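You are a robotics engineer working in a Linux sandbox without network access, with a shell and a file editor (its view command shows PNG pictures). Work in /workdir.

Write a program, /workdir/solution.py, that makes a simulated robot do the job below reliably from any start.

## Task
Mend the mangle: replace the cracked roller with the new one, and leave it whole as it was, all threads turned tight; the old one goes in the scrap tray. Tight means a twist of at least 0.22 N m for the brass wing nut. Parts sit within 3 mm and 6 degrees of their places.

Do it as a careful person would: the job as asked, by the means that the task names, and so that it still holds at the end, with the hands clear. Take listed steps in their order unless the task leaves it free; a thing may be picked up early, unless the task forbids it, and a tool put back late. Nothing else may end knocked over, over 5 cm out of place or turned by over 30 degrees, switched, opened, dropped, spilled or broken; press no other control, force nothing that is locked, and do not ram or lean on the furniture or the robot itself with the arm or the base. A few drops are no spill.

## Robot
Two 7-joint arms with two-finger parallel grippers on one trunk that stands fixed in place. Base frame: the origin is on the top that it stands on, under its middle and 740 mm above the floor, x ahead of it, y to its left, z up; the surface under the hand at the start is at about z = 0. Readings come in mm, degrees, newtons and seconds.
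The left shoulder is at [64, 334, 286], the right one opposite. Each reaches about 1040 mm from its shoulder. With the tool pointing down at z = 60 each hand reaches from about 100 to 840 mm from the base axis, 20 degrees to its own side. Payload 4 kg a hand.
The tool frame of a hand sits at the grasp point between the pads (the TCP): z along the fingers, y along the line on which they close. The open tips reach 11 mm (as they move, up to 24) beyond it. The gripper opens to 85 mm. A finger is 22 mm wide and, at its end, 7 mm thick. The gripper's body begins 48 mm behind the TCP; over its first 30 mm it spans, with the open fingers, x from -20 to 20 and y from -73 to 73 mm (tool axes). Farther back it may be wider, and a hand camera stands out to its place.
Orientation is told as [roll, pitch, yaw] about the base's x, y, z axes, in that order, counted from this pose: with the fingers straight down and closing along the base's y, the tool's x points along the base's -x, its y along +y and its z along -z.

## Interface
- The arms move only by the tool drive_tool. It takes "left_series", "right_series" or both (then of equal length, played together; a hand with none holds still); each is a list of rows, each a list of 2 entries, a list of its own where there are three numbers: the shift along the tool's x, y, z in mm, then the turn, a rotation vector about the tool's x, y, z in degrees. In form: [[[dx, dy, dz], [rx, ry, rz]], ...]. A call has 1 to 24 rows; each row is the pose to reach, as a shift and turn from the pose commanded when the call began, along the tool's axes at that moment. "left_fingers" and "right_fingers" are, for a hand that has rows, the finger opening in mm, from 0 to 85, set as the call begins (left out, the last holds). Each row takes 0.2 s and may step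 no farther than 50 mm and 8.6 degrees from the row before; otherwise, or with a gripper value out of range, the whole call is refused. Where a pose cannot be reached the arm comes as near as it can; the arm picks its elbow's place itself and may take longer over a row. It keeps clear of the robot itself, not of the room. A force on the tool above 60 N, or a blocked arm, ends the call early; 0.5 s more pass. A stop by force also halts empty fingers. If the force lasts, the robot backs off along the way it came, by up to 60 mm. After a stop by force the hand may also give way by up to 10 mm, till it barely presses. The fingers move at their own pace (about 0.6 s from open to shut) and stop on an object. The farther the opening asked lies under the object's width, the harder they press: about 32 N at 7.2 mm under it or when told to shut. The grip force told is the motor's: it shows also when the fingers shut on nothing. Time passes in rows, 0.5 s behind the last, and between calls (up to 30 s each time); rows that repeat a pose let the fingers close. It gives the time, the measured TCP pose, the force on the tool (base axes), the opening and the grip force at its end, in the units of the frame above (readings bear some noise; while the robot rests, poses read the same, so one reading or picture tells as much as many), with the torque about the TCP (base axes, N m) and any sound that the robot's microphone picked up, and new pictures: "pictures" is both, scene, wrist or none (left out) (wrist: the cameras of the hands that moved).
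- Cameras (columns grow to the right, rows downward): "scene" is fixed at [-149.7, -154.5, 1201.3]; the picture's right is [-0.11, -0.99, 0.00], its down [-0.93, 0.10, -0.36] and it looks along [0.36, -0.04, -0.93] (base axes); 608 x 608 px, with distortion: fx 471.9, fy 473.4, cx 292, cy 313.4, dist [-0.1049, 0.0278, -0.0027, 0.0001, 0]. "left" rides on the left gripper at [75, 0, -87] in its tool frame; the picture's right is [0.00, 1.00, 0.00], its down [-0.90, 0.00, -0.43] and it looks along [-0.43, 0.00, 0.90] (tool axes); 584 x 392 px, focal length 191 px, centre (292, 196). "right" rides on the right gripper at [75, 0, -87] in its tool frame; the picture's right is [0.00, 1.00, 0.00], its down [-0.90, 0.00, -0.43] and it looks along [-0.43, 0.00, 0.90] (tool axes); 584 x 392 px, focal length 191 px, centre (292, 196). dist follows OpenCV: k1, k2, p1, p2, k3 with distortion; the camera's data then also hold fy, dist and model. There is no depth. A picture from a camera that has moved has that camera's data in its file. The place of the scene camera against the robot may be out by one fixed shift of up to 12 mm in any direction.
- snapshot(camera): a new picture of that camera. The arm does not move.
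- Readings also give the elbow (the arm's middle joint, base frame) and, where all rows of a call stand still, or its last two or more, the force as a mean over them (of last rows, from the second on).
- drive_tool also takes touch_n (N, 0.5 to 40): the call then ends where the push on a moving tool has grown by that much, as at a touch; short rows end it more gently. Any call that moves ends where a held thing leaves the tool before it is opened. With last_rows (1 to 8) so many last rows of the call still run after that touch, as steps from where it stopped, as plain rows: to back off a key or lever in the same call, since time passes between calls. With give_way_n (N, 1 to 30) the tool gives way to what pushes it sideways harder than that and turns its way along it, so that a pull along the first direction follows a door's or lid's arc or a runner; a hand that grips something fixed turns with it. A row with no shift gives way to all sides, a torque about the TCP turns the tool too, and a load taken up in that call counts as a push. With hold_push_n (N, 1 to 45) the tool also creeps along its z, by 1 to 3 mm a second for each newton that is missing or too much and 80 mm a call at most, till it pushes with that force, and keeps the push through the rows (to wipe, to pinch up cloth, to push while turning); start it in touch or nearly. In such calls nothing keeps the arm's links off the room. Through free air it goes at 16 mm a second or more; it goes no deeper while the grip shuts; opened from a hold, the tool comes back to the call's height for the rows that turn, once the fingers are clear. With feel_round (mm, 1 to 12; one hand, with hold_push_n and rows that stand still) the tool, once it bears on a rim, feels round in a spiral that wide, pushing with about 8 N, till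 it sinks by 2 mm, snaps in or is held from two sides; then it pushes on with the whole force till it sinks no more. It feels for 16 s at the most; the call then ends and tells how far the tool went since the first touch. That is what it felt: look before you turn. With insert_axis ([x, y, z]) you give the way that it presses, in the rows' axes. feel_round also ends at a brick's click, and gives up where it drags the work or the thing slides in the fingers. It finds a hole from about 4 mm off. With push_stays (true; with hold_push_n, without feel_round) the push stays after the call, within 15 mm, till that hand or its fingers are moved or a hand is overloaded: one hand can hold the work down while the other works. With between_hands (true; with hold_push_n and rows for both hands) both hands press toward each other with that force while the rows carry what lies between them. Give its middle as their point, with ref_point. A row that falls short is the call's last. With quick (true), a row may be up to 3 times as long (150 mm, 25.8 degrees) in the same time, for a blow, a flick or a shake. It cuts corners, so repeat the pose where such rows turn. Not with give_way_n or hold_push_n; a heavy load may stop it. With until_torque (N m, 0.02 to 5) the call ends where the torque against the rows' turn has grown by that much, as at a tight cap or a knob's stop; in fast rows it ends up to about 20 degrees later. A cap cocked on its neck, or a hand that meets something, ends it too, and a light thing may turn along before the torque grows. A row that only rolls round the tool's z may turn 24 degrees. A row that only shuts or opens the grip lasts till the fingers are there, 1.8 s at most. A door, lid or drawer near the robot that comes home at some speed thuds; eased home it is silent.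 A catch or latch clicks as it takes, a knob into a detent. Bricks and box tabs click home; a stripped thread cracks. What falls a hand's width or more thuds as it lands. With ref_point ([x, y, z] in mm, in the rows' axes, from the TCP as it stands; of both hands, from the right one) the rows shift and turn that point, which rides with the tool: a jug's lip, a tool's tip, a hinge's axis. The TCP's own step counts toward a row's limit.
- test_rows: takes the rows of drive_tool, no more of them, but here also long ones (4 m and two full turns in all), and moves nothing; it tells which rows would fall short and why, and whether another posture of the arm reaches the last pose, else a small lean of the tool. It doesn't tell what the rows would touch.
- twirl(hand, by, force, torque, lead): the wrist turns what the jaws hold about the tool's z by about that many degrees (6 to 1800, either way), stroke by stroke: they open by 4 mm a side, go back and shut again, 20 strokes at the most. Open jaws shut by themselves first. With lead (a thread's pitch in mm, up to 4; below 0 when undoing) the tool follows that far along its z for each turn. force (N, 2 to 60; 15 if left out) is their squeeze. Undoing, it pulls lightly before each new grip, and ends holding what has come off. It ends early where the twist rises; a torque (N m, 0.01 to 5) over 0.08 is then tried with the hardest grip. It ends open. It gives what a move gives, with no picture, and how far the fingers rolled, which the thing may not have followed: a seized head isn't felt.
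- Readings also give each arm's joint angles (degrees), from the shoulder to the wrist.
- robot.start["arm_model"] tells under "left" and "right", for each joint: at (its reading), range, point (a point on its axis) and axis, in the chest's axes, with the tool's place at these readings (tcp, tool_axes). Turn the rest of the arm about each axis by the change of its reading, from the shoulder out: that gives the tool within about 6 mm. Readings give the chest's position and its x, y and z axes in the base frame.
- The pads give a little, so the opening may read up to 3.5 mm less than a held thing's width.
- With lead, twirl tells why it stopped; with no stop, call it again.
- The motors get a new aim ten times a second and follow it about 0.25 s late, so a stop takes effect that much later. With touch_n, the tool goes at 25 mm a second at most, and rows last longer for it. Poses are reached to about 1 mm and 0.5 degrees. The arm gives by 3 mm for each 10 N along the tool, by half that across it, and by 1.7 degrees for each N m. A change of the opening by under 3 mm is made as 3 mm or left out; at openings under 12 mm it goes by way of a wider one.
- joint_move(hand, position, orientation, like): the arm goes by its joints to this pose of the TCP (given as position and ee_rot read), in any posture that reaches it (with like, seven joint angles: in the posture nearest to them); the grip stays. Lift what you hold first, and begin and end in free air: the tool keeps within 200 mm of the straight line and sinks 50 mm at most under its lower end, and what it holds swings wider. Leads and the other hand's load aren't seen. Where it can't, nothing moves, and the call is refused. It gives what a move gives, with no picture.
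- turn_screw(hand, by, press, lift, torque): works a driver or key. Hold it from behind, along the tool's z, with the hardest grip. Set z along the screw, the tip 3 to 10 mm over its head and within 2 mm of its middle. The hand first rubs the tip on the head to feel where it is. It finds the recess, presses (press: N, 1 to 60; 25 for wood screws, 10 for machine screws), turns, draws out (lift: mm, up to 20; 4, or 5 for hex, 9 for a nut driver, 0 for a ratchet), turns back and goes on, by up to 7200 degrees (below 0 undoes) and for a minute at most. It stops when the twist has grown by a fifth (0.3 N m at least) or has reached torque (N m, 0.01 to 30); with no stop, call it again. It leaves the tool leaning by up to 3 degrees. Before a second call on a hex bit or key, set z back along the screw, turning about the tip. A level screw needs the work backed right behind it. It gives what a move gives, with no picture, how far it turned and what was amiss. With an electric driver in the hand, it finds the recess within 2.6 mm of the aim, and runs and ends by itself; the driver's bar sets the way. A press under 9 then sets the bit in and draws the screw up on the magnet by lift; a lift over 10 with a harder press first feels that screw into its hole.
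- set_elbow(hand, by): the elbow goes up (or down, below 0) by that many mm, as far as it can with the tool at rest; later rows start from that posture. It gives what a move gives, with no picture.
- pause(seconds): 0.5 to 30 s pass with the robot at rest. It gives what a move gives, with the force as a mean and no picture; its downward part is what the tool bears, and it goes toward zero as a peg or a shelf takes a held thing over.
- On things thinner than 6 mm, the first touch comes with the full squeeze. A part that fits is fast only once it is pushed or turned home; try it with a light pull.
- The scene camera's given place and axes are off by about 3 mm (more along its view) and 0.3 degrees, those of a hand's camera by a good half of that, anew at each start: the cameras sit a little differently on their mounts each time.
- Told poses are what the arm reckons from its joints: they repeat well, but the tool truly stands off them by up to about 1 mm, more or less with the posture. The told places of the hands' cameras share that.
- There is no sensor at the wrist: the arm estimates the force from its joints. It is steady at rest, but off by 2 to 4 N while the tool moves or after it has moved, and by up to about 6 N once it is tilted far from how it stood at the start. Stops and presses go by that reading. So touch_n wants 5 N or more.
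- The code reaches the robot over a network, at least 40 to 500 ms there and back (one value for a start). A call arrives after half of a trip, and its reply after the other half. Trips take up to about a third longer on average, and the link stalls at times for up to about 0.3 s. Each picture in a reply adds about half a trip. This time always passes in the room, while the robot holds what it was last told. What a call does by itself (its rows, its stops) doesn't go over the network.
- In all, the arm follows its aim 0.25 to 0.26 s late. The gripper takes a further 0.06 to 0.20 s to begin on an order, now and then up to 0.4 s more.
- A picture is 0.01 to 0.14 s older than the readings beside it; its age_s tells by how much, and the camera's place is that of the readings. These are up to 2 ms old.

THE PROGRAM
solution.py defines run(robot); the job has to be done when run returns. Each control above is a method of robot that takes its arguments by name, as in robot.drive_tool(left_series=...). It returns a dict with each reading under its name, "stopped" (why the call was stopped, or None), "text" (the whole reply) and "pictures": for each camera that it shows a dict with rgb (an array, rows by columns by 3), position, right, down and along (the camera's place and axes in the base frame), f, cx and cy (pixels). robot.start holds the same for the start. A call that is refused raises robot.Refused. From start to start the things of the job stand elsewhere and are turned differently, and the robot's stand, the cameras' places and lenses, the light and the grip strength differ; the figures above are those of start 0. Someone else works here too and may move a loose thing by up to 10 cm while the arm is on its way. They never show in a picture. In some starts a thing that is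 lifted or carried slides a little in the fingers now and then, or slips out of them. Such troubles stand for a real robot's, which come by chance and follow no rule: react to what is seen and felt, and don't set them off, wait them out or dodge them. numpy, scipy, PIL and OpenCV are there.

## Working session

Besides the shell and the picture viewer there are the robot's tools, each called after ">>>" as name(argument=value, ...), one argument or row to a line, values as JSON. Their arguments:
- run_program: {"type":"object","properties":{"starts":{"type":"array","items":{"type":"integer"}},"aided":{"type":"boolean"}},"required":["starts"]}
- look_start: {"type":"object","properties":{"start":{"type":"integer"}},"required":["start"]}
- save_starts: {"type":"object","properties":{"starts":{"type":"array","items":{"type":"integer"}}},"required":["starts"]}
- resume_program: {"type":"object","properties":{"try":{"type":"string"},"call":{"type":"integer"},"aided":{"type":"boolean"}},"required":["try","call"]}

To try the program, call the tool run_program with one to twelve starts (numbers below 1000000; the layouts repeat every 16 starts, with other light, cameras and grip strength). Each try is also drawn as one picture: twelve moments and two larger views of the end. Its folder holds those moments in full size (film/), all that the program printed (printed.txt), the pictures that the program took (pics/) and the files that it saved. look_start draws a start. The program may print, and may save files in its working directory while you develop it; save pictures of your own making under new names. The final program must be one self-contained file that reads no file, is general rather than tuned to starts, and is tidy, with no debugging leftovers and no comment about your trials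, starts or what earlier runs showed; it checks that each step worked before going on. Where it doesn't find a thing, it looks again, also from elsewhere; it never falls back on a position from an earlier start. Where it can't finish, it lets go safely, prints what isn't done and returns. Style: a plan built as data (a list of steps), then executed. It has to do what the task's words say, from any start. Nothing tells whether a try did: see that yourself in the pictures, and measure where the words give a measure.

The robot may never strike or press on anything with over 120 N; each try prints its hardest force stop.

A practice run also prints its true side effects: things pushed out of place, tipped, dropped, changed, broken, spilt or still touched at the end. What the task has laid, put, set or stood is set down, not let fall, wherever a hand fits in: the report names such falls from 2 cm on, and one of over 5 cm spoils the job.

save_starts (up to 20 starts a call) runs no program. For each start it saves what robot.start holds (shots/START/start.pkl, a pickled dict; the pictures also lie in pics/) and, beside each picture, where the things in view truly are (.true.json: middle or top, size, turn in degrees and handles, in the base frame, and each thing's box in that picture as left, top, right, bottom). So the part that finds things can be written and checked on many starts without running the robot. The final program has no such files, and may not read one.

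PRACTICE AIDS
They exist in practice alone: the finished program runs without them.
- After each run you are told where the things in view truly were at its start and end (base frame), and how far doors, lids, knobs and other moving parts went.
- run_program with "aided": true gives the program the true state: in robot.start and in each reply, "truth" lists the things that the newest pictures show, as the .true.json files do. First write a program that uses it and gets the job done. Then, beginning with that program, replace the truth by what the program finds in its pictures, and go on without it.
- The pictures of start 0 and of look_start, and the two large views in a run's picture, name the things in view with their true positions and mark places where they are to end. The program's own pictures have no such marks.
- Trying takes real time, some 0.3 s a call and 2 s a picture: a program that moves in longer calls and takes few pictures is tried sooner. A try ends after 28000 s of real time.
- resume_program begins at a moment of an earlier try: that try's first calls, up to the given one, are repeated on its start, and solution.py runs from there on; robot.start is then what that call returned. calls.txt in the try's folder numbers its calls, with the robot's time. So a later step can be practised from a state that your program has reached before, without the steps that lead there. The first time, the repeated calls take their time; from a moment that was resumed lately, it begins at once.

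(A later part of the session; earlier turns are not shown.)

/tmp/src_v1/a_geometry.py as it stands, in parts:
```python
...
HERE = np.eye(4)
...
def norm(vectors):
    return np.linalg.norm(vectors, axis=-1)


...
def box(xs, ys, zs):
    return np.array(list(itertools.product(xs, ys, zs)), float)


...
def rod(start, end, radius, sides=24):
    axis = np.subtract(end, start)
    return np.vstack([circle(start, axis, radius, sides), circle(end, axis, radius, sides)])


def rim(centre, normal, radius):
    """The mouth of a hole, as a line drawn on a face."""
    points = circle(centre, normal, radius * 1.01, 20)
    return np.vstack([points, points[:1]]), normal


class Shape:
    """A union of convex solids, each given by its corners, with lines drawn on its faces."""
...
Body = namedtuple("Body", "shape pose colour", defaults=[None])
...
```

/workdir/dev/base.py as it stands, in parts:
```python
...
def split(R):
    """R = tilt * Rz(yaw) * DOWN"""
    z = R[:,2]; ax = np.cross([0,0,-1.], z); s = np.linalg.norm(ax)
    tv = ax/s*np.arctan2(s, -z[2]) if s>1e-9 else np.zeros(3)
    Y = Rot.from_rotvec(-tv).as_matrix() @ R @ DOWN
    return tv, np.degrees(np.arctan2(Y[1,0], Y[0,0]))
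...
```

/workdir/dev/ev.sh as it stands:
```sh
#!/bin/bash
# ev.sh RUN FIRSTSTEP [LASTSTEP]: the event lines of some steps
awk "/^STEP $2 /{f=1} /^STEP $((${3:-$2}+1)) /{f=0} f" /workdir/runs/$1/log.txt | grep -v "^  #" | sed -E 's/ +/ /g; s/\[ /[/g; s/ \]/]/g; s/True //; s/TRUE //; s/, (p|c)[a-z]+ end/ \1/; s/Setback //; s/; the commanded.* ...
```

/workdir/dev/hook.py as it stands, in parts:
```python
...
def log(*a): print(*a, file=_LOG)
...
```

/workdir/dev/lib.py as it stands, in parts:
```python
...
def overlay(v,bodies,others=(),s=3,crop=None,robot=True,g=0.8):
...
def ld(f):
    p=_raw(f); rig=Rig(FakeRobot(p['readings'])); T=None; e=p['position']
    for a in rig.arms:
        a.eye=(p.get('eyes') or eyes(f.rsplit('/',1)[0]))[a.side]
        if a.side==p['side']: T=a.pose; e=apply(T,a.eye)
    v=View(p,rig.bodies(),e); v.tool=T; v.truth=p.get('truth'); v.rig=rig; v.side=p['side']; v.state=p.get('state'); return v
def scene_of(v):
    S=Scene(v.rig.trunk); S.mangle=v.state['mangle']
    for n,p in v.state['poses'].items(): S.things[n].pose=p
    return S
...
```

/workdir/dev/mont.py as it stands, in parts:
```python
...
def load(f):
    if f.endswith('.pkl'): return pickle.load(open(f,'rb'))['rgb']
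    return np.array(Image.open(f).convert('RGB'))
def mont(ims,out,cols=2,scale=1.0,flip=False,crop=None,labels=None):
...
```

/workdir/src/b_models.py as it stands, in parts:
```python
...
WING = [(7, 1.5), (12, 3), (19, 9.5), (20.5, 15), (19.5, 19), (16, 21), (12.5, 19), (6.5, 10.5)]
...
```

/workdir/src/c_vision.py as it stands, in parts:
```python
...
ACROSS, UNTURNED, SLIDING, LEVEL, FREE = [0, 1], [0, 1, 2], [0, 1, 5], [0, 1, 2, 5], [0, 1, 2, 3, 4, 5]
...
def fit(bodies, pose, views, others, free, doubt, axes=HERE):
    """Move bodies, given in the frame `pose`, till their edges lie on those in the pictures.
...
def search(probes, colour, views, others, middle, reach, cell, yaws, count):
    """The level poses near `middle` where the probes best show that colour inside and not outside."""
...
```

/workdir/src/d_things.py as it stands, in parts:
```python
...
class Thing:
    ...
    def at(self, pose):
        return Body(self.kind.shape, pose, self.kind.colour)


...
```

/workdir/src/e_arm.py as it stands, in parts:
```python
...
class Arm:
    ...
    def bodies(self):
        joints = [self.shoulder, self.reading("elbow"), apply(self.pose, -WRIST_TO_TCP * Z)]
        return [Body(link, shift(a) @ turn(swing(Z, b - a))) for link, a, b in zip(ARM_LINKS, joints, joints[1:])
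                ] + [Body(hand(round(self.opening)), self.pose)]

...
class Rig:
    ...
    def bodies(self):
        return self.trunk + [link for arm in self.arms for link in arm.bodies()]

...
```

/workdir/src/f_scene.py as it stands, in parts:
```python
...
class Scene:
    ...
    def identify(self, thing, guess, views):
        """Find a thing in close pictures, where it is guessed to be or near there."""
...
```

```bash
cd /workdir && cat > dev/wind.py <<'E'
import re,sys,numpy as np
for run in sys.argv[1:]:
    last={}
    for l in open(f'/workdir/runs/{run}/log.txt'):
        m=re.match(r'\s+#(\d+) (\w+) (\w) (\S+) n(\d+) t\S+ p\[(.*?)\] r\[(.*?)\].* q\[(.*?)\] ez(\d+)',l)
        if not m: continue
        q=np.array(eval(m[8])); s=m[3]
        if s in last and (abs(q[2]-last[s][0][2])>25 or abs(q[0])>160 or abs(q[2])>160):
            print(run,m[1],s,m[4][:28],'n',m[5],last[s][1],last[s][0],'->',m[6],q)
        last[s]=q,m[6]
E
python dev/wind.py 014_start0 | head -30; echo; python dev/wind.py 014_start5 | head -30
```

```text
014_start0 39 l twist<stroke<off n 5 244.9,-108.2,220.1 [69 27  3 88 -1 65  1] -> 244.5,-108.6,220.4 [108  44  76  90 -43  80 -52]
014_start0 41 l twist<grip_again<off n 8 245.4,-107.9,220.6 [108  44  76  90 -42  80 -52] -> 245.9,-108.1,220.5 [ 31  42 -65  86  39  76  57]
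014_start0 43 l twist<stroke<off n 10 245.5,-108.3,220.9 [ 31  42 -65  86  39  76  57] -> 244.6,-108.6,221.5 [110  46  80  90 -45  82 -50]
014_start0 45 l twist<grip_again<off n 8 244.7,-108.6,221.5 [109  46  79  89 -45  83 -50] -> 245.3,-108.5,221.3 [ 32  40 -62  86  36  75  59]
014_start0 47 l twist<stroke<off n 9 244.8,-108.7,221.1 [ 33  40 -61  86  36  75  59] -> 244.9,-108.5,221.7 [108  42  74  89 -41  80 -53]
014_start0 49 l twist<grip_again<off n 8 244.9,-108.5,221.7 [108  42  74  89 -41  79 -53] -> 245.3,-108.9,222.0 [ 31  43 -67  86  40  77  56]
014_start0 51 l twist<stroke<off n 10 244.8,-108.7,222.1 [ 31  43 -67  86  40  77  56] -> 245.0,-108.5,223.0 [109  44  78  90 -44  82 -51]
014_start0 53 l twist<grip_again<off n 8 244.3,-108.5,223.2 [109  44  78  89 -44  82 -51] -> 245.6,-108.0,222.3 [ 32  41 -63  86  38  76  58]
014_start0 55 l twist<stroke<off n 9 245.5,-108.1,222.1 [ 32  41 -63  86  38  76  58] -> 244.5,-108.6,222.8 [107  41  72  89 -40  79 -54]
014_start0 57 l twist<grip_again<off n 8 244.5,-108.6,222.8 [107  41  72  89 -40  78 -55] -> 244.3,-109.4,223.4 [ 30  44 -69  86  42  78  55]
014_start0 59 l twist<stroke<off n 9 244.2,-109.0,223.4 [ 30  44 -69  86  42  78  55] -> 245.7,-108.0,223.8 [105  38  66  89 -36  76 -58]
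014_start0 61 l twist<grip_again<off n 8 246.6,-107.1,223.7 [105  38  66  89 -36  76 -57] -> 246.3,-108.4,224.2 [ 29  47 -74  86  46  81  52]
014_start0 63 l twist<stroke<off n 10 245.3,-108.7,224.1 [ 29  47 -74  86  46  82  52] -> 244.8,-108.6,224.6 [107  40  70  89 -38  78 -56]
014_start0 65 l twist<grip_again<off n 8 244.7,-108.6,224.8 [107  40  70  89 -38  78 -56] -> 245.7,-108.1,224.7 [ 30  45 -71  86  43  79  54]
014_start0 67 l twist<stroke<off n 9 244.6,-108.6,224.3 [ 30  45 -71  86  43  79  54] -> 245.1,-108.3,224.8 [105  38  64  89 -35  76 -59]
014_start0 69 l twist<grip_again<off n 8 244.5,-109.0,224.9 [105  38  64  89 -34  76 -59] -> 245.1,-108.5,224.9 [ 29  48 -76  86  47  82  51]
014_start0 71 l twist<stroke<off n 10 244.7,-108.6,224.9 [ 29  48 -76  86  47  82  51] -> 245.0,-108.4,225.4 [106  39  68  89 -37  77 -57]
014_start0 73 l twist<grip_again<off n 8 245.0,-108.4,225.4 [106  39  68  89 -37  77 -57] -> 245.0,-108.7,225.3 [ 29  46 -73  86  44  80  53]
014_start0 75 l twist<stroke<off n 9 244.7,-108.7,225.4 [ 29  46 -72  86  44  80  53] -> 245.2,-108.2,225.9 [104  37  63  89 -33  75 -60]
014_start0 77 l twist<grip_again<off n 8 244.8,-108.3,226.4 [104  37  62  89 -33  75 -60] -> 244.3,-108.8,227.1 [ 29  49 -78  86  48  84  50]
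014_start0 79 l twist<stroke<off n 9 244.4,-108.9,227.1 [ 29  49 -78  86  48  84  50] -> 245.6,-108.0,227.7 [101  34  57  89 -30  73 -63]
014_start0 83 l twist<grip_again<off n 8 245.7,-108.1,227.7 [101  34  56  88 -29  73 -63] -> 245.4,-108.4,226.3 [ 28  52 -83  86  52  87  48]
014_start0 85 l twist<stroke<off n 10 245.1,-108.6,226.7 [ 28  52 -83  85  52  87  47] -> 245.0,-108.5,227.3 [103  36  61  89 -32  75 -61]
014_start0 89 l twist<grip_again<off n 8 244.7,-108.6,227.4 [103  36  61  88 -32  75 -61] -> 246.0,-108.0,227.2 [ 28  50 -79  86  49  85  49]
014_start0 91 l twist<stroke<off n 9 245.6,-108.5,227.5 [ 28  50 -79  86  49  85  49] -> 244.0,-108.8,228.6 [100  34  54  88 -28  73 -65]
014_start0 110 r travel<inspect<locate n 10 128.1,-518.2,450.1 [ -6 -23  35  93  13 105 -27] -> 254.6,-312.2,239.7 [  1 -11  -3 129  -1  62 -74]
014_start0 117 r twist<stroke<off n 7 245.0,-389.5,219.4 [ -2 -10  13 133   3  57 -54] -> 244.8,-391.2,219.9 [ 77 -37  57 134  32  72  34]
014_start0 119 r twist<grip_again<off n 8 244.8,-391.1,219.9 [ 77 -37  57 134  32  72  34] -> 246.0,-390.1,220.5 [-20  -9  -2 132   0  57 -89]
014_start0 121 r twist<stroke<off n 10 245.7,-389.9,220.4 [-20  -9  -2 132   0  57 -89] -> 244.9,-391.2,220.8 [ 79 -40  56 134  34  74  32]
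014_start0 123 r twist<grip_again<off n 8 245.1,-390.4,221.7 [ 79 -40  56 133  33  74  32] -> 245.6,-390.0,221.0 [-20  -9  -1 132   0  57 -89]

014_start5 25 r swing_to<look_around<survey n 10 272.2,-77.2,380.5 [ 16   4 -36  90   2  87  -2] -> 259.9,-330.2,450.2 [-10 -15  -6  92  -2 102   4]
014_start5 27 r travel<park<park_both n 10 259.9,-330.2,450.2 [-10 -15  -6  92  -2 102   4] -> 128.0,-517.9,450.2 [-34 -17  22  93   6 103 -13]
014_start5 37 r travel<take<bring n 19 128.0,-517.9,450.2 [-34 -17  22  93   6 103 -13] -> 194.4,-158.3,254.9 [ 17  -9 -28 124  -5  65  24]
014_start5 40 r twist<stroke<off n 4 195.2,-158.8,221.6 [ 18  -6 -30 129  -4  57  22] -> 194.8,-158.9,221.8 [ 64  -6  12 130   1  57  88]
014_start5 42 r twist<grip_again<off n 8 195.2,-158.4,222.0 [ 64  -6  11 130   1  57  88] -> 194.6,-158.6,221.7 [-43 -28 -64 128 -27  67 -46]
014_start5 44 r twist<stroke<off n 10 194.6,-158.8,221.7 [-43 -27 -64 128 -27  67 -46] -> 195.4,-159.4,222.2 [ 57  -6   5 130   1  57  89]
014_start5 46 r twist<grip_again<off n 8 195.6,-158.0,222.0 [ 57  -6   5 130   1  57  89] -> 195.2,-158.3,222.9 [-44 -28 -64 128 -27  68 -44]
014_start5 48 r twist<stroke<off n 10 194.8,-159.1,222.1 [-44 -28 -64 128 -27  68 -44] -> 195.0,-159.0,222.6 [ 55  -6   4 130   0  57  90]
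014_start5 50 r twist<grip_again<off n 8 195.0,-159.0,222.6 [ 55  -6   4 130   0  57  90] -> 195.3,-159.0,222.7 [-46 -31 -63 128 -29  70 -41]
014_start5 52 r twist<stroke<off n 10 195.2,-158.9,222.9 [-46 -31 -63 128 -29  70 -41] -> 194.8,-159.2,223.6 [ 51  -6   0 129   0  57  91]
014_start5 54 r twist<grip_again<off n 8 194.8,-159.2,223.5 [ 51  -6   0 129   0  57  91] -> 194.7,-158.8,223.8 [-49 -34 -62 128 -31  72 -37]
014_start5 56 r twist<stroke<off n 10 194.7,-158.9,223.8 [-49 -34 -62 128 -31  72 -37] -> 195.0,-159.2,224.4 [ 45  -6  -6 129  -1  57  92]
014_start5 58 r twist<grip_again<off n 8 195.0,-159.2,224.4 [ 44  -6  -6 129  -1  57  92] -> 195.0,-158.8,224.5 [-50 -36 -62 128 -32  74 -34]
014_start5 60 r twist<stroke<off n 9 194.9,-159.0,224.5 [-50 -36 -62 128 -32  74 -34] -> 195.0,-159.3,225.0 [ 36  -6 -13 129  -2  57  93]
014_start5 62 r twist<grip_again<off n 8 195.0,-159.3,225.0 [ 36  -6 -13 129  -2  57  93] -> 195.2,-159.6,224.9 [-51 -37 -61 128 -33  75 -33]
014_start5 64 r twist<stroke<off n 9 195.1,-159.2,224.9 [-51 -36 -61 128 -33  75 -33] -> 194.9,-159.2,225.4 [ 34  -6 -15 129  -2  57  94]
014_start5 66 r twist<grip_again<off n 8 194.9,-159.2,225.4 [ 34  -6 -15 129  -2  57  94] -> 195.2,-158.7,225.6 [-54 -40 -60 128 -34  77 -29]
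014_start5 68 r twist<stroke<off n 9 194.9,-159.1,225.5 [-54 -39 -60 128 -34  77 -29] -> 195.0,-159.3,225.9 [ 30  -6 -19 128  -2  58  94]
014_start5 70 r twist<grip_again<off n 8 195.0,-159.4,225.9 [ 30  -7 -19 129  -2  58  94] -> 194.9,-159.1,226.4 [-54 -41 -59 128 -35  79 -28]
014_start5 72 r twist<stroke<off n 10 195.1,-159.1,225.8 [-54 -41 -59 128 -35  78 -28] -> 194.9,-159.3,226.3 [ 27  -7 -22 128  -3  58  95]
014_start5 74 r twist<grip_again<off n 8 194.9,-159.2,226.3 [ 27  -7 -22 128  -3  58  95] -> 195.1,-159.4,226.7 [-56 -42 -58 128 -35  80 -26]
014_start5 76 r twist<stroke<off n 9 195.3,-159.3,226.7 [-56 -42 -59 127 -35  80 -26] -> 194.7,-159.0,227.5 [ 26  -7 -22 128  -3  58  95]
014_start5 80 r twist<grip_again<off n 8 194.7,-159.0,227.4 [ 26  -7 -22 128  -3  58  95] -> 195.2,-158.8,227.5 [-56 -43 -58 127 -36  81 -25]
014_start5 82 r twist<stroke<off n 10 195.2,-159.1,227.5 [-56 -43 -58 127 -36  81 -25] -> 194.7,-158.9,228.0 [ 24  -7 -25 128  -3  58  96]
014_start5 86 r twist<grip_again<off n 8 194.7,-158.9,228.0 [ 23  -7 -25 128  -3  58  95] -> 195.1,-159.3,228.2 [-55 -41 -58 127 -35  80 -27]
014_start5 88 r twist<stroke<off n 10 195.0,-159.2,228.1 [-55 -41 -58 127 -35  80 -27] -> 194.7,-159.1,228.7 [ 26  -7 -22 128  -3  58  96]
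014_start5 92 r twist<grip_again<off n 8 194.7,-159.1,228.6 [ 26  -7 -23 128  -3  58  96] -> 195.5,-158.6,228.2 [-56 -43 -58 127 -36  81 -25]
014_start5 94 r twist<stroke<off n 9 195.4,-159.2,228.1 [-56 -43 -58 127 -36  81 -25] -> 195.1,-159.2,228.6 [ 24  -7 -24 128  -4  58  96]
014_start5 118 r twist<stroke<off n 9 195.0,-441.0,221.0 [-49 -13  -7 134  -2  58 -70] -> 194.8,-441.3,221.5 [ 47 -35  51 136  28  70  39]
014_start5 120 r twist<grip_again<off n 8 193.2,-440.9,221.5 [ 46 -35  51 136  28  70  39] -> 194.9,-440.8,222.2 [-59 -13 -15 134  -4  59 -83]Exception ignored on flushing sys.stdout:
BrokenPipeError: [Errno 32] Broken pipe
```

```bash
cd /workdir && python - <<'E'
import pickle
p=pickle.load(open('runs/014_start0/v001.pkl','rb'))
r=p['readings']
print(r['arm_model']['right'])
print([k for k in r])
E
grep -h "test " runs/0*/log.txt | head -8 | cut -c1-500; grep -il "joint_move" runs/*/calls.txt
```

```text
{'at': [67.96, -17.21, 31.4, 84.11, 9.36, 110.4, 145.71], 'range': [[-175.0, 175.0], [-126.0, 126.0], [-175.0, 175.0], [2.0, 145.0], [-175.0, 175.0], [-117.0, 117.0], [-175.0, 175.0]], 'point': [[60.0, -330.0, -128.3], [65.0, -332.0, 0.0], [47.5, -392.1, 201.0], [20.3, -444.8, 402.9], [177.7, -329.6, 476.7], [259.5, -273.4, 513.7], [259.3, -272.9, 346.3]], 'axis': [[0.0, 0.0, 1.0], [-0.927, 0.3752, 0.0], [0.111, 0.2743, -0.9552], [-0.6045, 0.7816, 0.1542], [-0.7733, -0.5292, -0.3493], [-0.5653, 0.8249, 0.0018], [0.0004, -0.0019, 1.0]], 'slides': [False, False, False, False, False, False, False], 'tcp': [259.3, -272.6, 204.2], 'tool_axes': [[-1.0, -0.0023, 0.0004], [-0.0023, 1.0, 0.002], [-0.0004, 0.0019, -1.0]]}
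['stopped', 'clock', 'left_position', 'left_ee_rot', 'left_wrist_force', 'left_ft_torque', 'left_grip_width', 'left_grasp_force', 'left_joint angles', 'left_elbow', 'right_position', 'right_ee_rot', 'right_wrist_force', 'right_ft_torque', 'right_grip_width', 'right_grasp_force', 'right_joint angles', 'right_elbow', 'chest position', 'chest axes', 'arm_model', 'left_mean force', 'right_mean force', "left joints allow a turn about the tool's z of", 'taken']
runs/005_start4/calls.txt
runs/006_start4/calls.txt
runs/007_start4/calls.txt
runs/008_start4/calls.txt
runs/009_start4/calls.txt
runs/010_start0/calls.txt
runs/010_start10/calls.txt
runs/010_start13/calls.txt
runs/010_start14/calls.txt
runs/010_start20/calls.txt
runs/010_start6/calls.txt
```

```bash
cd /workdir && python dev/wind.py 014_start0 014_start6 014_start15 014_start5| grep -v "twist<" | cut -c5-200 | awk '{c[$1]++; if ($1!="start5" || $2>440) print}' | head -50; python - <<'E'
import pickle
p=pickle.load(open('/workdir/runs/014_start0/v001.pkl','rb'))
r=p['readings']
print(r["left joints allow a turn about the tool's z of"])
E
grep -h joint_move runs/010_start0/calls.txt | head -3 | cut -c1-300
```

```text
start0 110 r travel<inspect<locate n 10 128.1,-518.2,450.1 [ -6 -23  35  93  13 105 -27] -> 254.6,-312.2,239.7 [  1 -11  -3 129  -1  62 -74]
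start0 170 r travel<hover<put n 23 245.3,-390.1,249.0 [ 79 -41  51 130  32  81  31] -> 410.1,-459.4,144.0 [128 -25 143 115  21  46 -95]
start0 186 r travel<inspect<locate n 6 184.1,-172.0,303.9 [158  28 141 120 -17  82 -19] -> 197.1,-311.0,304.1 [138  30 162 125  -9  83  19]
start0 188 r travel<take<bring n 14 197.1,-311.0,304.1 [138  30 162 125  -9  83  19] -> 243.6,-203.9,231.5 [151  14 133 129 -11  61  78]
start0 207 r travel<inspect<locate n 24 161.4,-720.3,247.5 [ 75 -18 145 100  11  65 -23] -> 243.7,-64.3,248.9 [ 169  -14  105  113   15   64 -104]
start0 208 r travel<inspect<locate n 2 243.7,-64.3,248.9 [ 169  -14  105  113   15   64 -104] -> 200.6,-45.8,247.8 [ 175  -14  102  114   15   63 -109]
start0 209 r travel<inspect<locate n 4 200.6,-45.8,247.8 [ 175  -14  102  114   15   63 -109] -> 202.2,-44.0,231.9 [ 176  -21   97  116   23   62 -119]
start0 210 r travel<inspect<locate n 1 202.2,-44.0,231.9 [ 176  -21   97  116   23   62 -119] -> 203.9,-43.0,228.6 [ 175  -27   91  117   30   65 -127]
start0 211 r travel<inspect<locate n 1 203.9,-43.0,228.6 [ 175  -27   91  117   30   65 -127] -> 204.0,-43.3,227.6 [ 175  -25   93  117   28   64 -125]
start0 212 r travel<inspect<locate n 1 204.0,-43.3,227.6 [ 175  -25   93  117   28   64 -125] -> 203.9,-43.0,226.7 [ 175  -26   92  117   29   64 -126]
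start0 213 r travel<inspect<locate n 1 203.9,-43.0,226.7 [ 175  -26   92  117   29   64 -126] -> 203.8,-44.1,225.5 [ 175  -25   94  117   28   63 -124]
start0 214 r travel<inspect<locate n 1 203.8,-44.1,225.5 [ 175  -25   94  117   28   63 -124] -> 203.4,-44.1,224.7 [ 175  -26   92  118   30   64 -127]
start0 215 r travel<inspect<locate n 1 203.4,-44.1,224.7 [ 175  -26   92  118   30   64 -127] -> 203.7,-44.2,223.4 [ 175  -25   94  118   28   62 -125]
start0 216 r travel<inspect<locate n 1 203.7,-44.2,223.4 [ 175  -25   94  118   28   62 -125] -> 203.7,-44.2,222.4 [ 176  -26   92  118   30   63 -127]
start0 217 r travel<park<<module> n 21 203.7,-44.2,222.4 [ 176  -26   92  118   30   63 -127] -> 125.5,-518.3,449.2 [ 27 -36  39  94  23 114 -54]
start6 19 r swing_to<look_around<survey n 5 260.1,-330.2,450.4 [ 81 -28  38  94  18 108 -40] -> 360.0,-329.4,379.9 [ 98 -24  69  96  22  93 -29]
start6 21 r swing_to<look_around<survey n 6 360.0,-329.4,379.9 [ 98 -24  69  96  22  93 -29] -> 336.6,-201.0,379.7 [ 95 -27  39 110  28  75 -36]
start6 23 r swing_to<look_around<survey n 6 336.6,-201.0,379.7 [ 95 -27  39 110  28  75 -36] -> 272.9,-76.9,380.3 [117   2  72  92  -2  87   5]
start6 25 r swing_to<look_around<survey n 10 272.9,-76.9,380.3 [117   2  72  92  -2  87   5] -> 259.9,-330.8,450.3 [ 84 -30  39  94  19 109 -42]
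start6 94 l travel<hover<put n 14 244.6,-109.1,249.6 [100  32  54  86 -26  75 -66] -> 409.5,-129.4,124.3 [ 67  47  28  73 -22  65  30]
start6 172 r travel<hover<put n 23 244.4,-391.0,250.1 [ 89 -49  49 129  35  89  18] -> 410.3,-400.0,125.0 [ 130  -29  132  120   31   44 -115]
start6 186 r travel<inspect<locate n 16 382.2,-356.3,86.3 [ 140  -29  139  128   35   34 -127] -> 184.5,-172.1,304.9 [124 -27  44 120  19  81 -95]
start6 194 r travel<hover<put n 23 244.1,-206.1,250.0 [150 -56  50 126  40  95 -21] -> 274.4,-760.1,223.9 [ 75 -64  80  88  64 100  12]
start6 210 r travel<inspect<locate n 4 254.5,-128.0,227.6 [145 -10  92 122  12  58 -96] -> 199.1,-46.7,227.4 [ 176  -26   92  117   29   65 -126]
start6 211 r travel<inspect<locate n 3 199.1,-46.7,227.4 [ 176  -26   92  117   29   65 -126] -> 199.3,-46.8,227.5 [ 176  -26   92  117   29   65 -126]
start6 212 r travel<inspect<locate n 1 199.3,-46.8,227.5 [ 176  -26   92  117   29   65 -126] -> 200.2,-46.0,226.4 [ 176  -24   93  117   27   63 -125]
start6 213 r travel<inspect<locate n 1 200.2,-46.0,226.4 [ 176  -24   93  117   27   63 -125] -> 200.3,-46.4,225.8 [ 176  -26   92  118   29   64 -127]
start6 214 r travel<inspect<locate n 1 200.3,-46.4,225.8 [ 176  -26   92  118   29   64 -127] -> 200.8,-47.2,221.7 [ 176  -28   90  118   32   65 -130]
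start6 215 r travel<inspect<locate n 1 200.8,-47.2,221.7 [ 176  -28   90  118   32   65 -130] -> 201.7,-46.6,220.3 [ 176  -28   91  118   31   64 -129]
start6 216 r travel<inspect<locate n 1 201.7,-46.6,220.3 [ 176  -28   91  118   31   64 -129] -> 202.5,-45.7,219.5 [ 175  -28   91  119   31   63 -129]
start6 217 r travel<inspect<locate n 1 202.5,-45.7,219.5 [ 175  -28   91  119   31   63 -129] -> 202.6,-46.0,218.5 [ 175  -28   91  119   31   63 -129]
start6 218 r travel<inspect<locate n 1 202.6,-46.0,218.5 [ 175  -28   91  119   31   63 -129] -> 203.4,-45.1,217.7 [ 175  -28   91  119   32   63 -129]
start6 219 r travel<park<<module> n 24 203.4,-45.1,217.7 [ 175  -28   91  119   32   63 -129] -> 140.6,-524.4,443.8 [ 30 -35  41  94  24 112 -54]
start15 9 r swing_to<look_around<survey n 22 411.0,-436.4,428.1 [  35   11   67   78  -10   98 -150] -> 270.8,-334.1,448.4 [ 72 -24  39  93  16 106 -42]
start15 19 r swing_to<look_around<survey n 5 260.1,-330.6,450.1 [ 75 -26  38  94  16 107 -35] -> 359.8,-329.5,379.8 [ 90 -17  70  96  16  90 -21]
start15 21 r swing_to<look_around<survey n 6 359.8,-329.5,379.8 [ 90 -17  70  96  16  90 -21] -> 337.4,-201.0,380.0 [ 88 -24  37 110  24  73 -30]
start15 108 r travel<inspect<locate n 11 127.6,-517.9,450.1 [ 25 -34  39  94  23 113 -53] -> 252.3,-263.7,238.4 [ 35 -10  13 129   3  61 -94]
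start15 112 r travel<take<bring n 19 199.8,-314.4,239.4 [ 34 -22  17 136   7  66 -90] -> 244.4,-340.3,253.5 [ 84 -36  49 130  26  77  20]
start15 168 r travel<hover<put n 21 244.9,-340.8,249.5 [100 -47  48 130  33  86  21] -> 420.5,-452.6,163.4 [120 -29 126 112  29  54 -85]
start15 183 r travel<inspect<locate n 17 364.1,-410.8,86.1 [ 134  -27  145  129   30   32 -125] -> 167.0,-142.1,305.2 [134 -26  48 118  19  80 -85]
start15 187 r travel<take<bring n 12 214.8,-272.1,305.5 [119 -46  38 123  26  95 -80] -> 244.1,-155.3,231.7 [161 -55  59 125  45  92 -26]
start15 188 r take<bring<skill n 7 244.1,-155.3,231.7 [161 -55  59 125  45  92 -26] -> 244.4,-155.1,204.2 [162 -57  63 128  48  88 -28]
start15 189 r fingers<shut<take n 1 244.4,-155.1,204.2 [162 -57  63 128  48  88 -28] -> 244.4,-155.2,204.3 [162 -57  63 128  48  88 -27]
start15 206 r travel<inspect<locate n 24 161.2,-689.2,246.9 [ 51 -52  76 106  51  91 -72] -> 269.4,-31.9,248.6 [ 176  -33   93  107   35   74 -128]
start15 207 r travel<inspect<locate n 12 269.4,-31.9,248.6 [ 176  -33   93  107   35   74 -128] -> 270.0,-30.6,249.3 [ 176  -35   92  107   36   75 -129]
start15 208 r travel<inspect<locate n 12 270.0,-30.6,249.3 [ 176  -35   92  107   36   75 -129] -> 270.7,-30.1,249.1 [ 176  -36   91  107   37   75 -130]
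start15 209 r travel<inspect<locate n 12 270.7,-30.1,249.1 [ 176  -36   91  107   37   75 -130] -> 271.3,-29.4,250.2 [ 175  -35   91  107   37   75 -130]
start15 210 r travel<inspect<locate n 12 271.3,-29.4,250.2 [ 175  -35   91  107   37   75 -130] -> 272.3,-28.0,249.9 [ 176  -35   91  106   37   75 -130]
start15 211 r travel<inspect<locate n 12 272.3,-28.0,249.9 [ 176  -35   91  106   37   75 -130] -> 273.4,-26.8,250.0 [ 176  -36   92  106   37   75 -130]
start15 212 r travel<inspect<locate n 12 273.4,-26.8,250.0 [ 176  -36   92  106   37   75 -130] -> 273.9,-26.2,250.0 [ 175  -35   91  107   37   75 -130]
[40.0, -340.0]
3 17.0 s joint_move
```

```bash
cd /workdir && grep -rh "fall short" runs/0*/printed.txt runs/0*/log.txt 2>/dev/null | grep -v "fell" | cut -c1-420 | sort | uniq -c | sort -rn | head -8; grep -n "test_rows" dev/*.py | cut -c1-260; grep -h "#20[6-7] " runs/014_start15/log.txt | cut -c1-420
```

```text
      5 {'stopped': None, 'text': 'right hand would fall short: row 2 (row 2: joint 4 at its end (1 is at the shoulder); short by 18.0 mm and 0.0 degrees; no clear posture reaches the last pose from here; it does with the tool turned by [0.0, 15.0, 0.0] degrees about the base axes)', 'right hand would fall short': 'row 2 (row 2: joint 4 at its end (1 is at the shoulder); short by 18.0 mm and 0.0 degrees; no clear posture rea
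      4 {'stopped': None, 'text': 'right hand would fall short: row 1, 2 (row 1: joint 4, 6 at its end (1 is at the shoulder); short by 294.0 mm and 30.0 degrees; no clear posture reaches the last pose from here)', 'right hand would fall short': 'row 1, 2 (row 1: joint 4, 6 at its end (1 is at the shoulder); short by 294.0 mm and 30.0 degrees; no clear posture reaches the last pose from here)', 'truth': [{'name': 'new roller
      4 {'stopped': None, 'text': 'right hand would fall short: row 1, 2 (row 1: joint 4 at its end (1 is at the shoulder); short by 294.0 mm and 30.0 degrees; no clear posture reaches the last pose from here)', 'right hand would fall short': 'row 1, 2 (row 1: joint 4 at its end (1 is at the shoulder); short by 294.0 mm and 30.0 degrees; no clear posture reaches the last pose from here)', 'truth': [{'name': 'new roller', 'ce
      3 {'stopped': None, 'text': 'right hand would fall short: row 2 (row 2: joint 4 at its end (1 is at the shoulder); short by 16.0 mm and 0.0 degrees; no clear posture reaches the last pose from here; it does with the tool turned by [0.0, 15.0, 0.0] degrees about the base axes)', 'right hand would fall short': 'row 2 (row 2: joint 4 at its end (1 is at the shoulder); short by 16.0 mm and 0.0 degrees; no clear posture rea
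      2 {'stopped': None, 'text': 'right hand would fall short: row 2 (row 2: joint 4 at its end (1 is at the shoulder); short by 17.0 mm and 0.0 degrees; no clear posture reaches the last pose from here; it does with the tool turned by [0.0, 15.0, 0.0] degrees about the base axes)', 'right hand would fall short': 'row 2 (row 2: joint 4 at its end (1 is at the shoulder); short by 17.0 mm and 0.0 degrees; no clear posture rea
      1 {'stopped': None, 'text': 'right hand would fall short: row 2 (row 2: joint 4 at its end (1 is at the shoulder); short by 15.0 mm and 0.0 degrees; no clear posture reaches the last pose from here; it does with the tool turned by [0.0, 15.0, 0.0] degrees about the base axes)', 'right hand would fall short': 'row 2 (row 2: joint 4 at its end (1 is at the shoulder); short by 15.0 mm and 0.0 degrees; no clear posture rea
      1 {'stopped': None, 'text': 'right hand would fall short: row 2 (row 2: joint 3, 4 at its end (1 is at the shoulder); short by 20.0 mm and 0.0 degrees; no clear posture reaches the last pose from here; it does with the tool turned by [0.0, 15.0, 0.0] degrees about the base axes)', 'right hand would fall short': 'row 2 (row 2: joint 3, 4 at its end (1 is at the shoulder); short by 20.0 mm and 0.0 degrees; no clear postu
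      1 {'stopped': None, 'text': 'right hand would fall short: row 1, 2 (row 1: the arm is stretched; short by 295.0 mm and 30.0 degrees; no clear posture reaches the last pose from here)', 'right hand would fall short': 'row 1, 2 (row 1: the arm is stretched; short by 295.0 mm and 30.0 degrees; no clear posture reaches the last pose from here)', 'truth': [{'name': 'new roller', 'centre': [93.0, 110.0, 28.0], 'size': [248.0
dev/base.py:81:        if test: return s.r.test_rows(**{h+'_series': rows})
dev/e1.py:23:    r = robot.test_rows(right_series=[[[0,0,-100],[0,0,0]], [[0,0,-2000],[0,0,0]]]); print(r)
dev/hook.py:25:    elif control == 'test_rows': log(f"  #{_N['call']} test {side} {_who()}", r['text'][:400].replace('\n', ' | '))
dev/x1.py:21:        r = robot.test_rows(right_series=a.rows([raised(G, 150), G])); log({k: v for k, v in r.items()})
  #206 drive r travel<inspect<locate n24 t423.2 p[269.4,-31.9,248.6] r[-0.2,0.0,144.5] F[-0.2,0.1,0.0] Tz0.21 w54.4 g0.1 q[176,-33,93,107,35,74,-128] ez640 
  #207 drive r travel<inspect<locate n12 t424.2 p[270.0,-30.6,249.3] r[-0.2,-0.2,144.5] F[0.7,0.3,-0.7] Tz0.11 w54.4 g0.2 q[176,-35,92,107,36,75,-129] ez635 
```

```bash
cd /workdir && for a in "014_start14 12" "014_start3 12" "014_start8 18" "014_start2 3"; do echo "== $a"; dev/ev.sh $a | head -24; done
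```

```text
== 014_start14 12
STEP 12 fit the new roller #332 t690.5 cpu61
ID new roller q0.49 max0.49 n4 [113.6 -144.9 22.5] yaw 87.3 tilt 0.0 err [0.6 2.1 -0.5] yaw 87.0 tilt 0
TAKE new roller left w45 [113.2 -152.9 34.] polar [485.5 -83.7 34. -9. 0. -0.] #339
PUT new roller Seat #346
!! put: there is no clear way
PUT new roller Aside #346
!! put: it cannot be set down from this grip
PUT new roller Aside #346
!! put: it cannot be set down from this grip
PUT new roller Aside #346
!! put: it cannot be set down from this grip
ID new roller q0.56 max0.56 n4 [116.1 -144.8 22.5] yaw 87.3 tilt 0.0 err [1.1 2.2 0.5] yaw 87.0 tilt 6
TAKE new roller left w45 [115.8 -152.8 34.] polar [485.7 -83.4 34. -9.3 0. -0.] #355
PUT new roller Seat #362
!! put: there is no clear way
PUT new roller Aside #362
!! put: it cannot be set down from this grip
PUT new roller Aside #362
!! put: it cannot be set down from this grip
PUT new roller Aside #362
!! put: it cannot be set down from this grip
ID new roller q0.52 max0.52 n4 [116.9 -146.3 19.6] yaw 87.2 tilt 0.0 err [0.9 0.7 -2.4] yaw 87.0 tilt 6
TAKE new roller left w45 [116.5 -154.3 31.1] polar [487.3 -83.3 31.1 -9.5 0. -0.] #371
PUT new roller Seat #378
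== 014_start3 12
STEP 12 fit the new roller #334 t701.7 cpu55
ID new roller q0.53 max0.53 n4 [183.6 -48.5 27.5] yaw -0.6 tilt 0.0 err [-0.4 -0.5 -0.5] yaw -1.0 tilt 2
TAKE new roller right w45 [208.6 -48.8 39.] polar [318. 62.1 39. -62.8 0. -0.] #341
PUT new roller Seat #346
HOLD q0.49 slid0.51 d[-0.2 -0.2 -1.8] r[0. -0. 0.3] err [-0.4 -0.9 0.6] yaw 89.0 tilt 2
!! put: it cannot be set down from this grip
PUT new roller Aside #350
!! put: it cannot be set down from this grip
PUT new roller Aside #350
!! put: it cannot be set down from this grip
PUT new roller Aside #350
!! put: it cannot be set down from this grip
ID new roller q0.47 max0.48 n4 [243.9 -298.4 125.] yaw 89.7 tilt 0.0 err [-1.1 0.6 -1.] yaw 90.0 tilt 9
== 014_start8 18
STEP 18 refit the wing nut c #531 t1129.2 cpu95
ID wing nut c q0.57 max0.59 n22 [351.1 -489.7 0.3] yaw 90.0 tilt 0.0 err [0.1 1.3 -0.2] yaw -90.0 tilt 0
TAKE wing nut c right w15 [351.1 -489.7 26.7] polar [331.9 -28.8 26.7 -83.8 0. -0.] #535
!! take: stopped in row 9 (right hand): the held thing left the tool
ID wing nut c q0.27 max0.5 n22 [339.5 -487.9 6.3] yaw 72.9 tilt 90.3 err [-0.5 2.2 -1.8] yaw -108.0 tilt 90
ID wing nut c q0.49 max0.52 n17 [339.3 -488. 6.3] yaw 72.1 tilt 89.0 err [-0.7 2.3 -1.5] yaw -108.0 tilt 90
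ID wing nut c q0.5 max0.52 n17 [339.2 -487.9 5.5] yaw 72.3 tilt 87.7 err [-0.7 2.4 -2.1] yaw -108.0 tilt 90
ID wing nut c q0.49 max0.49 n17 [339.1 -488.3 5.8] yaw 72.7 tilt 85.7 err [-0.8 2. -1.5] yaw -108.0 tilt 90
ID wing nut c q0.5 max0.52 n17 [339.4 -488.1 6.5] yaw 72.3 tilt 87.8 err [-0.6 2.2 -1.1] yaw -108.0 tilt 90
ID wing nut c q0.53 max0.53 n17 [339.2 -488.2 6.5] yaw 72.3 tilt 87.8 err [-0.8 2.1 -1.1] yaw -108.0 tilt 90
ID wing nut c q0.52 max0.53 n17 [339.3 -488. 6.4] yaw 72.2 tilt 88.6 err [-0.7 2.2 -1.4] yaw -108.0 tilt 90
== 014_start2 3
STEP 3 take off the wing nut p #32 t56.6 cpu11
ID wing nut p q0.41 max0.48 n22 [228.2 292. 156.] yaw 87.9 tilt 90.0 err [-6.4 0.6 -48.] yaw -90.0 tilt 0
ID wing nut p q0.53 max0.53 n22 [227.4 291.6 157.4] yaw 87.5 tilt 84.9 err [-7.1 0.5 -45.7] yaw -90.0 tilt 0
ID wing nut p q0.39 max0.44 n22 [227.6 290. 157.4] yaw 90.1 tilt 84.9 err [-6.9 -1.1 -45.7] yaw -90.0 tilt 0
ID wing nut p q0.44 max0.44 n22 [227.3 289.6 157.4] yaw 90.8 tilt 84.9 err [-7.2 -1.3 -45.7] yaw -90.0 tilt 0
ID wing nut p q0.39 max0.43 n22 [227.4 291.1 157.4] yaw 82.5 tilt 84.9 err [-7.1 -0.1 -45.7] yaw -90.0 tilt 0
ID wing nut p q0.4 max0.45 n22 [227.6 296.5 159.4] yaw -79.5 tilt 84.9 err [-6.9 5.3 -43.6] yaw -90.0 tilt 0
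ID wing nut p q0.39 max0.44 n22 [227.2 295.3 159.4] yaw 81.6 tilt 84.9 err [-7.3 4. -43.6] yaw -90.0 tilt 0
ID wing nut p q0.42 max0.42 n22 [227.4 295.3 159.4] yaw 81.8 tilt 84.9 err [-7.2 4.1 -43.6] yaw -90.0 tilt 0
```

```bash
cd /workdir && awk '/^STEP 3 /{f=1} f' runs/014_start2/log.txt | grep PIC | head -2;  awk '/^STEP 18 /{f=1} f' runs/014_start8/log.txt | grep PIC | head -6; ls runs/014_start14/ | head -30 | tr '\n' ' '; ls runs/014_start14/film; dev/ev.sh 014_start14 12 | tail -8; cat dev/mont.py
```

```text
  #35 PIC v014 right picture<look<inspect
  #37 PIC v015 right picture<look<inspect
  #533 PIC v098 right picture<look<inspect
  #535 PIC v099 right picture<look<inspect
  #543 PIC v100 right picture<look<inspect
  #545 PIC v101 right picture<look<inspect
  #547 PIC v102 right picture<look<inspect
  #549 PIC v103 right picture<look<inspect
calls.txt film film.png log.txt pics printed.txt solution.py step0.pkl step1.pkl step10.pkl step11.pkl step12.pkl step13.pkl step14.pkl step15.pkl step16.pkl step17.pkl step18.pkl step19.pkl step2.pkl step20.pkl step21.pkl step3.pkl step4.pkl step5.pkl step6.pkl step7.pkl step8.pkl step9.pkl v001.pkl 00_0s.png
01_52s.png
02_99s.png
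03_166s.png
04_262s.png
05_407s.png
06_564s.png
07_779s.png
08_966s.png
09_1191s.png
10_1392s.png
11_1705s.png
PUT new roller Aside #426
!! put: it cannot be set down from this grip
ID new roller q0.57 max0.57 n4 [120.3 -146.3 22.5] yaw 87.3 tilt 0.0 err [1.3 1.7 0.5] yaw 87.0 tilt 6
TAKE new roller left w45 [119.9 -154.3 34.] polar [487.7 -82.9 34. -9.8 0. -0.] #435
PUT new roller Seat #442
HOLD q0.51 slid0.51 d[0.7 0.1 -0.4] r[-0. 0. -0.] err [-0.9 1.6 0.6] yaw 90.0 tilt 6
LOWER new roller high 0.5 off [-0.1 -0.]
ID new roller q0.48 max0.48 n4 [245.2 -252.1 125.5] yaw 89.9 tilt 0.0 err [-0.8 -0.1 -0.5] yaw 90.0 tilt 9
import sys,pickle,numpy as np,cv2
from PIL import Image, ImageDraw
def load(f):
    if f.endswith('.pkl'): return pickle.load(open(f,'rb'))['rgb']
    return np.array(Image.open(f).convert('RGB'))
def mont(ims,out,cols=2,scale=1.0,flip=False,crop=None,labels=None):
    L=[]
    for i,im in enumerate(ims):
        lab=labels[i] if labels else (im.split('/')[-1] if isinstance(im,str) else '')
        if isinstance(im,str): im=load(im)
        if crop: im=im[crop[1]:crop[3],crop[0]:crop[2]]
        if flip: im=im[::-1,::-1]
        im=cv2.resize(np.ascontiguousarray(im),None,fx=scale,fy=scale,interpolation=cv2.INTER_CUBIC if scale>=1 else cv2.INTER_AREA)
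        I=Image.fromarray(im); ImageDraw.Draw(I).text((3,3),lab,fill=(255,0,255)); L.append(I)
    w=max(i.width for i in L);h=max(i.height for i in L)
    W=Image.new('RGB',(w*min(cols,len(L)),h*((len(L)+cols-1)//cols)))
    for j,I in enumerate(L): W.paste(I,((j%cols)*w,(j//cols)*h))
    W.save(out)
if __name__=='__main__':
    import argparse
    a=argparse.ArgumentParser();a.add_argument('f',nargs='+');a.add_argument('-o',default='/workdir/dev/m.png');a.add_argument('-c',type=int,default=2);a.add_argument('-s',type=float,default=1);a.add_argument('--flip',action='store_true');a.add_argument('--crop')
    a=a.parse_args();mont(a.f,a.o,a.c,a.s,a.flip,[int(v) for v in a.crop.split(',')] if a.crop else None)
```

```bash
cd /workdir && cat > /tmp/a.py <<'E'
import sys; sys.path.insert(0,'/workdir/dev')
from lib import *
ims=[]
vs=[ld('014_start2/v014'),ld('014_start2/v015')]
S=scene_of(vs[0]); t=S.things['wing nut, plain end']; S.identify(t,t.pose,vs)
for v in vs: ims.append(overlay(v,[t.at(t.pose)],S.bodies(t),s=4,crop=60))
vs=[ld('014_start8/v102'),ld('014_start8/v103')]
S=scene_of(vs[0]); t=S.things['wing nut, crank end']; S.identify(t,t.pose,vs); print(t.pose, [x for x in vs[0].truth if 'nut' in x['name']])
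for v in vs: ims.append(overlay(v,[t.at(t.pose)],S.bodies(t),s=6,crop=40))
mont(ims,'/workdir/dev/a.png',2)
E
python /tmp/a.py
```

```text
[[   0.29   -0.11   -0.95  339.26]
 [   0.91   -0.27    0.31 -488.01]
 [  -0.29   -0.96    0.02    6.33]
 [   0.      0.      0.      1.  ]] [{'name': 'brass wing nut', 'centre': [380.0, -130.0, 11.0], 'size': [41.0, 16.0, 21.0], 'yaw': -90.0, 'tilt': 0, 'foot_top_z': [0.0, 21.0]}, {'name': 'brass wing nut', 'centre': [330.0, -487.0, 8.0], 'size': [41.0, 16.0, 21.0], 'yaw': -108.0, 'tilt': 90, 'foot_top_z': [-6.0, 21.0]}]
```

View /workdir/dev/a.png

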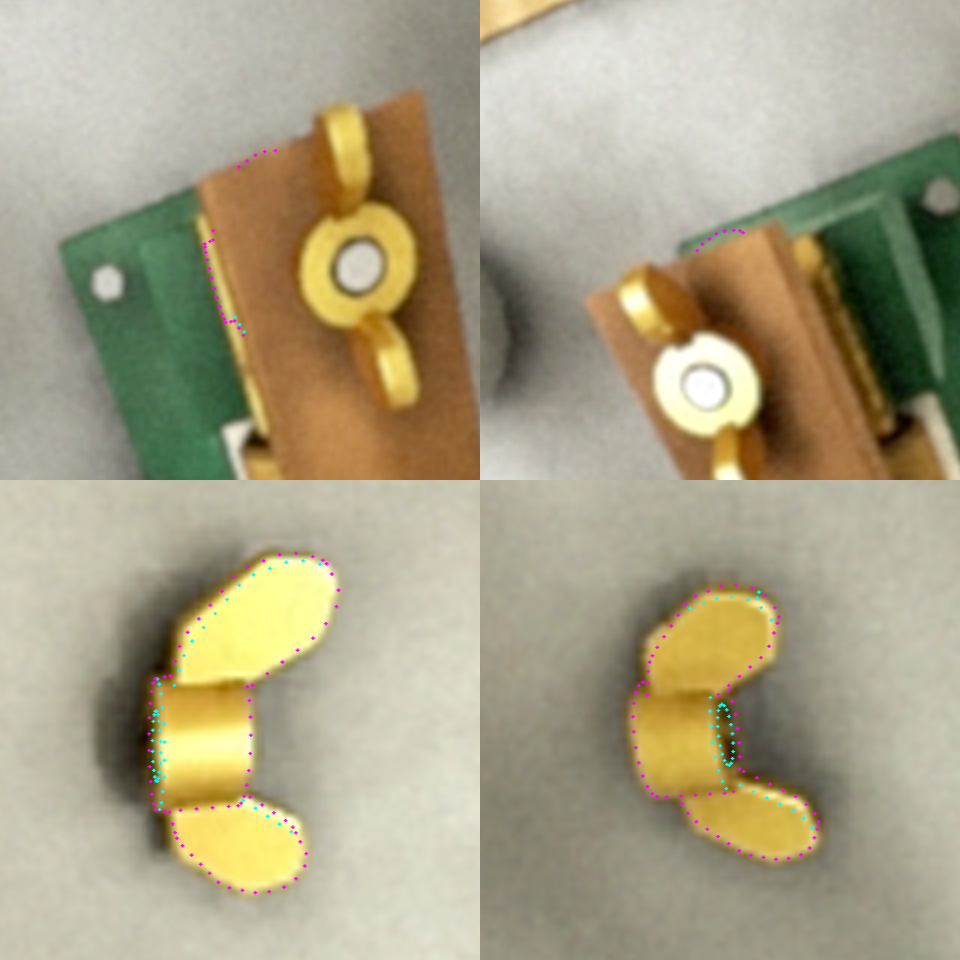

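```bash
cd /workdir && nproc && cat > dev/tune.py <<'E'
import sys,re; sys.path.insert(0,'/workdir/dev')
from lib import *
from multiprocessing import Pool
def samples(key,pat='014_start*',n=24):
    out=[]
    for f in sorted(glob.glob(f'/workdir/runs/{pat}/log.txt')):
        run=f.split('/')[-2]; pics=[]; seen=set()
        for l in open(f):
            if m:=re.search(r'PIC (v\d+)',l): pics.append(m[1])
            if l.startswith('ID '+key) and 'True' in l and 'TRUE err' in l:
                e=np.array(re.search(r'err \[(.*?)\]',l)[1].split(),float); p=np.array(re.search(r'n\d+ \[(.*?)\]',l)[1].split(),float)
                k=tuple((p/25).round())
                if norm(e)<5 and k not in seen: seen.add(k); out.append((run,pics[-2:],re.match(r'ID (.*) True',l)[1]))
    rng=np.random.default_rng(0); return [out[i] for i in rng.permutation(len(out))[:n]]
def prep(s):
    run,pics,name=s; vs=[ld(f'{run}/{p}') for p in pics]; S=scene_of(vs[0]); t=S.things[name]; S.identify(t,t.pose,vs)
    return vs,S,t
def nut(p):
    W=list(zip(p[4::2],p[5::2]))
    return Shape([rod((0,0,0),(0,0,p[0]),p[1])]+[np.array([(s*x,y,z) for x,z in W for y in (-p[2],p[2])]) for s in (1,-1)],[rim((0,0,p[0]),Z,p[3]),rim((0,0,0),-Z,p[3])],spacing=2.0)
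def roller(p): return Shape([rod((-p[0],0,0),(p[0],0,0),p[1],36),rod((-p[2],0,0),(p[2],0,0),p[3])],spacing=4.0)
def spring(p): return Shape([rod((0,0,-p[0]),(0,0,p[0]),p[1])],[rim((0,0,p[0]),Z,p[2]),rim((0,0,-p[0]),-Z,p[2])],spacing=2.5)
def block(p): return Shape([box((p[0],p[1]),(-p[2],p[2]),(0,p[3]))],[rim((0,0,p[3]),Z,p[4]),rim((0,0,0),-Z,p[4]),([(p[0],-8,0),(p[0],-8,7),(p[0],8,7),(p[0],8,0)],-X)],spacing=3.0)
def bar(p): return Shape([box((-p[0],p[0]),(-p[1],p[1]),(-p[2],p[2]))],[rim((x,0,p[2]*u),u*Z,p[3]) for x in (p[4],-p[4]) for u in (1,-1)],spacing=4.0)
M={'wing nut':(nut,[10.5,8,1.9,4.2]+list(np.ravel(WING))),'new roller':(roller,[100.5,22.5,124,6]),'cracked roller':(roller,[100.5,22.5,124,6]),'spring':(spring,[15,10.5,5.5]),'block':(block,[-35,13.6,16,22,5.5]),'pressure bar':(bar,[160,17,8,5.5,141])}
key=sys.argv[1]; make,p=M[key]; p=np.array(p,float)
D=[prep(s) for s in samples(key)]; print(len(D))
def score(p):
    sh=make(p); return np.mean([fit([Body(sh,HERE,t.kind.colour)],t.pose,vs,S.bodies(t),LEVEL,3).support for vs,S,t in D])
with Pool(int(sys.argv[2])) as P:
    best=score(p); print(best)
    for steps in ([(-3,-2,-1,1,2,3)] if 'roller' in key else [])+[(-1,-.5,.5,1),(-.6,-.3,.3,.6)]:
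        for i in range(len(p)):
            C=[p+np.eye(len(p))[i]*d for d in steps]; r=P.map(score,C)
            if max(r)>best+.001: best=max(r); p=C[int(np.argmax(r))]
        print(key,round(best,3),p.round(1).tolist(),flush=True)
E
(for k in "new roller" "cracked roller" spring block "pressure bar" "wing nut"; do timeout 280 python dev/tune.py "$k" 4; done) 2>&1 | tail -40
```

```text
2
21
0.5501212007726807
new roller 0.592 [99.5, 22.5, 124.0, 5.0]
new roller 0.599 [99.0, 22.5, 124.0, 5.0]
new roller 0.614 [99.0, 22.8, 124.0, 5.6]
16
0.6490346098771859
cracked roller 0.696 [99.5, 22.5, 124.0, 6.0]
cracked roller 0.701 [99.0, 22.5, 124.0, 5.5]
cracked roller 0.701 [99.0, 22.5, 124.0, 5.5]
24
0.549359776351943
spring 0.591 [15.0, 10.5, 5.0]
spring 0.593 [14.7, 10.5, 5.0]
24
0.6124317637311217
block 0.614 [-35.0, 13.6, 16.0, 22.5, 5.5]
block 0.62 [-35.3, 13.6, 16.0, 21.9, 5.5]
22
0.6484951269904098
pressure bar 0.656 [160.0, 17.0, 7.0, 5.0, 141.0]
pressure bar 0.657 [160.0, 17.0, 6.4, 5.0, 141.0]
24
0.5142896101254563
wing nut 0.531 [11.0, 8.0, 1.9, 4.2, 7.5, 1.5, 12.0, 3.0, 19.0, 9.5, 20.0, 15.0, 18.5, 19.0, 16.0, 21.0, 12.0, 19.0, 7.0, 11.0]
wing nut 0.541 [11.0, 8.0, 1.9, 4.2, 7.5, 1.5, 12.0, 3.0, 19.0, 9.5, 20.3, 15.0, 18.5, 19.3, 16.0, 21.0, 11.4, 19.0, 7.0, 11.0]
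```

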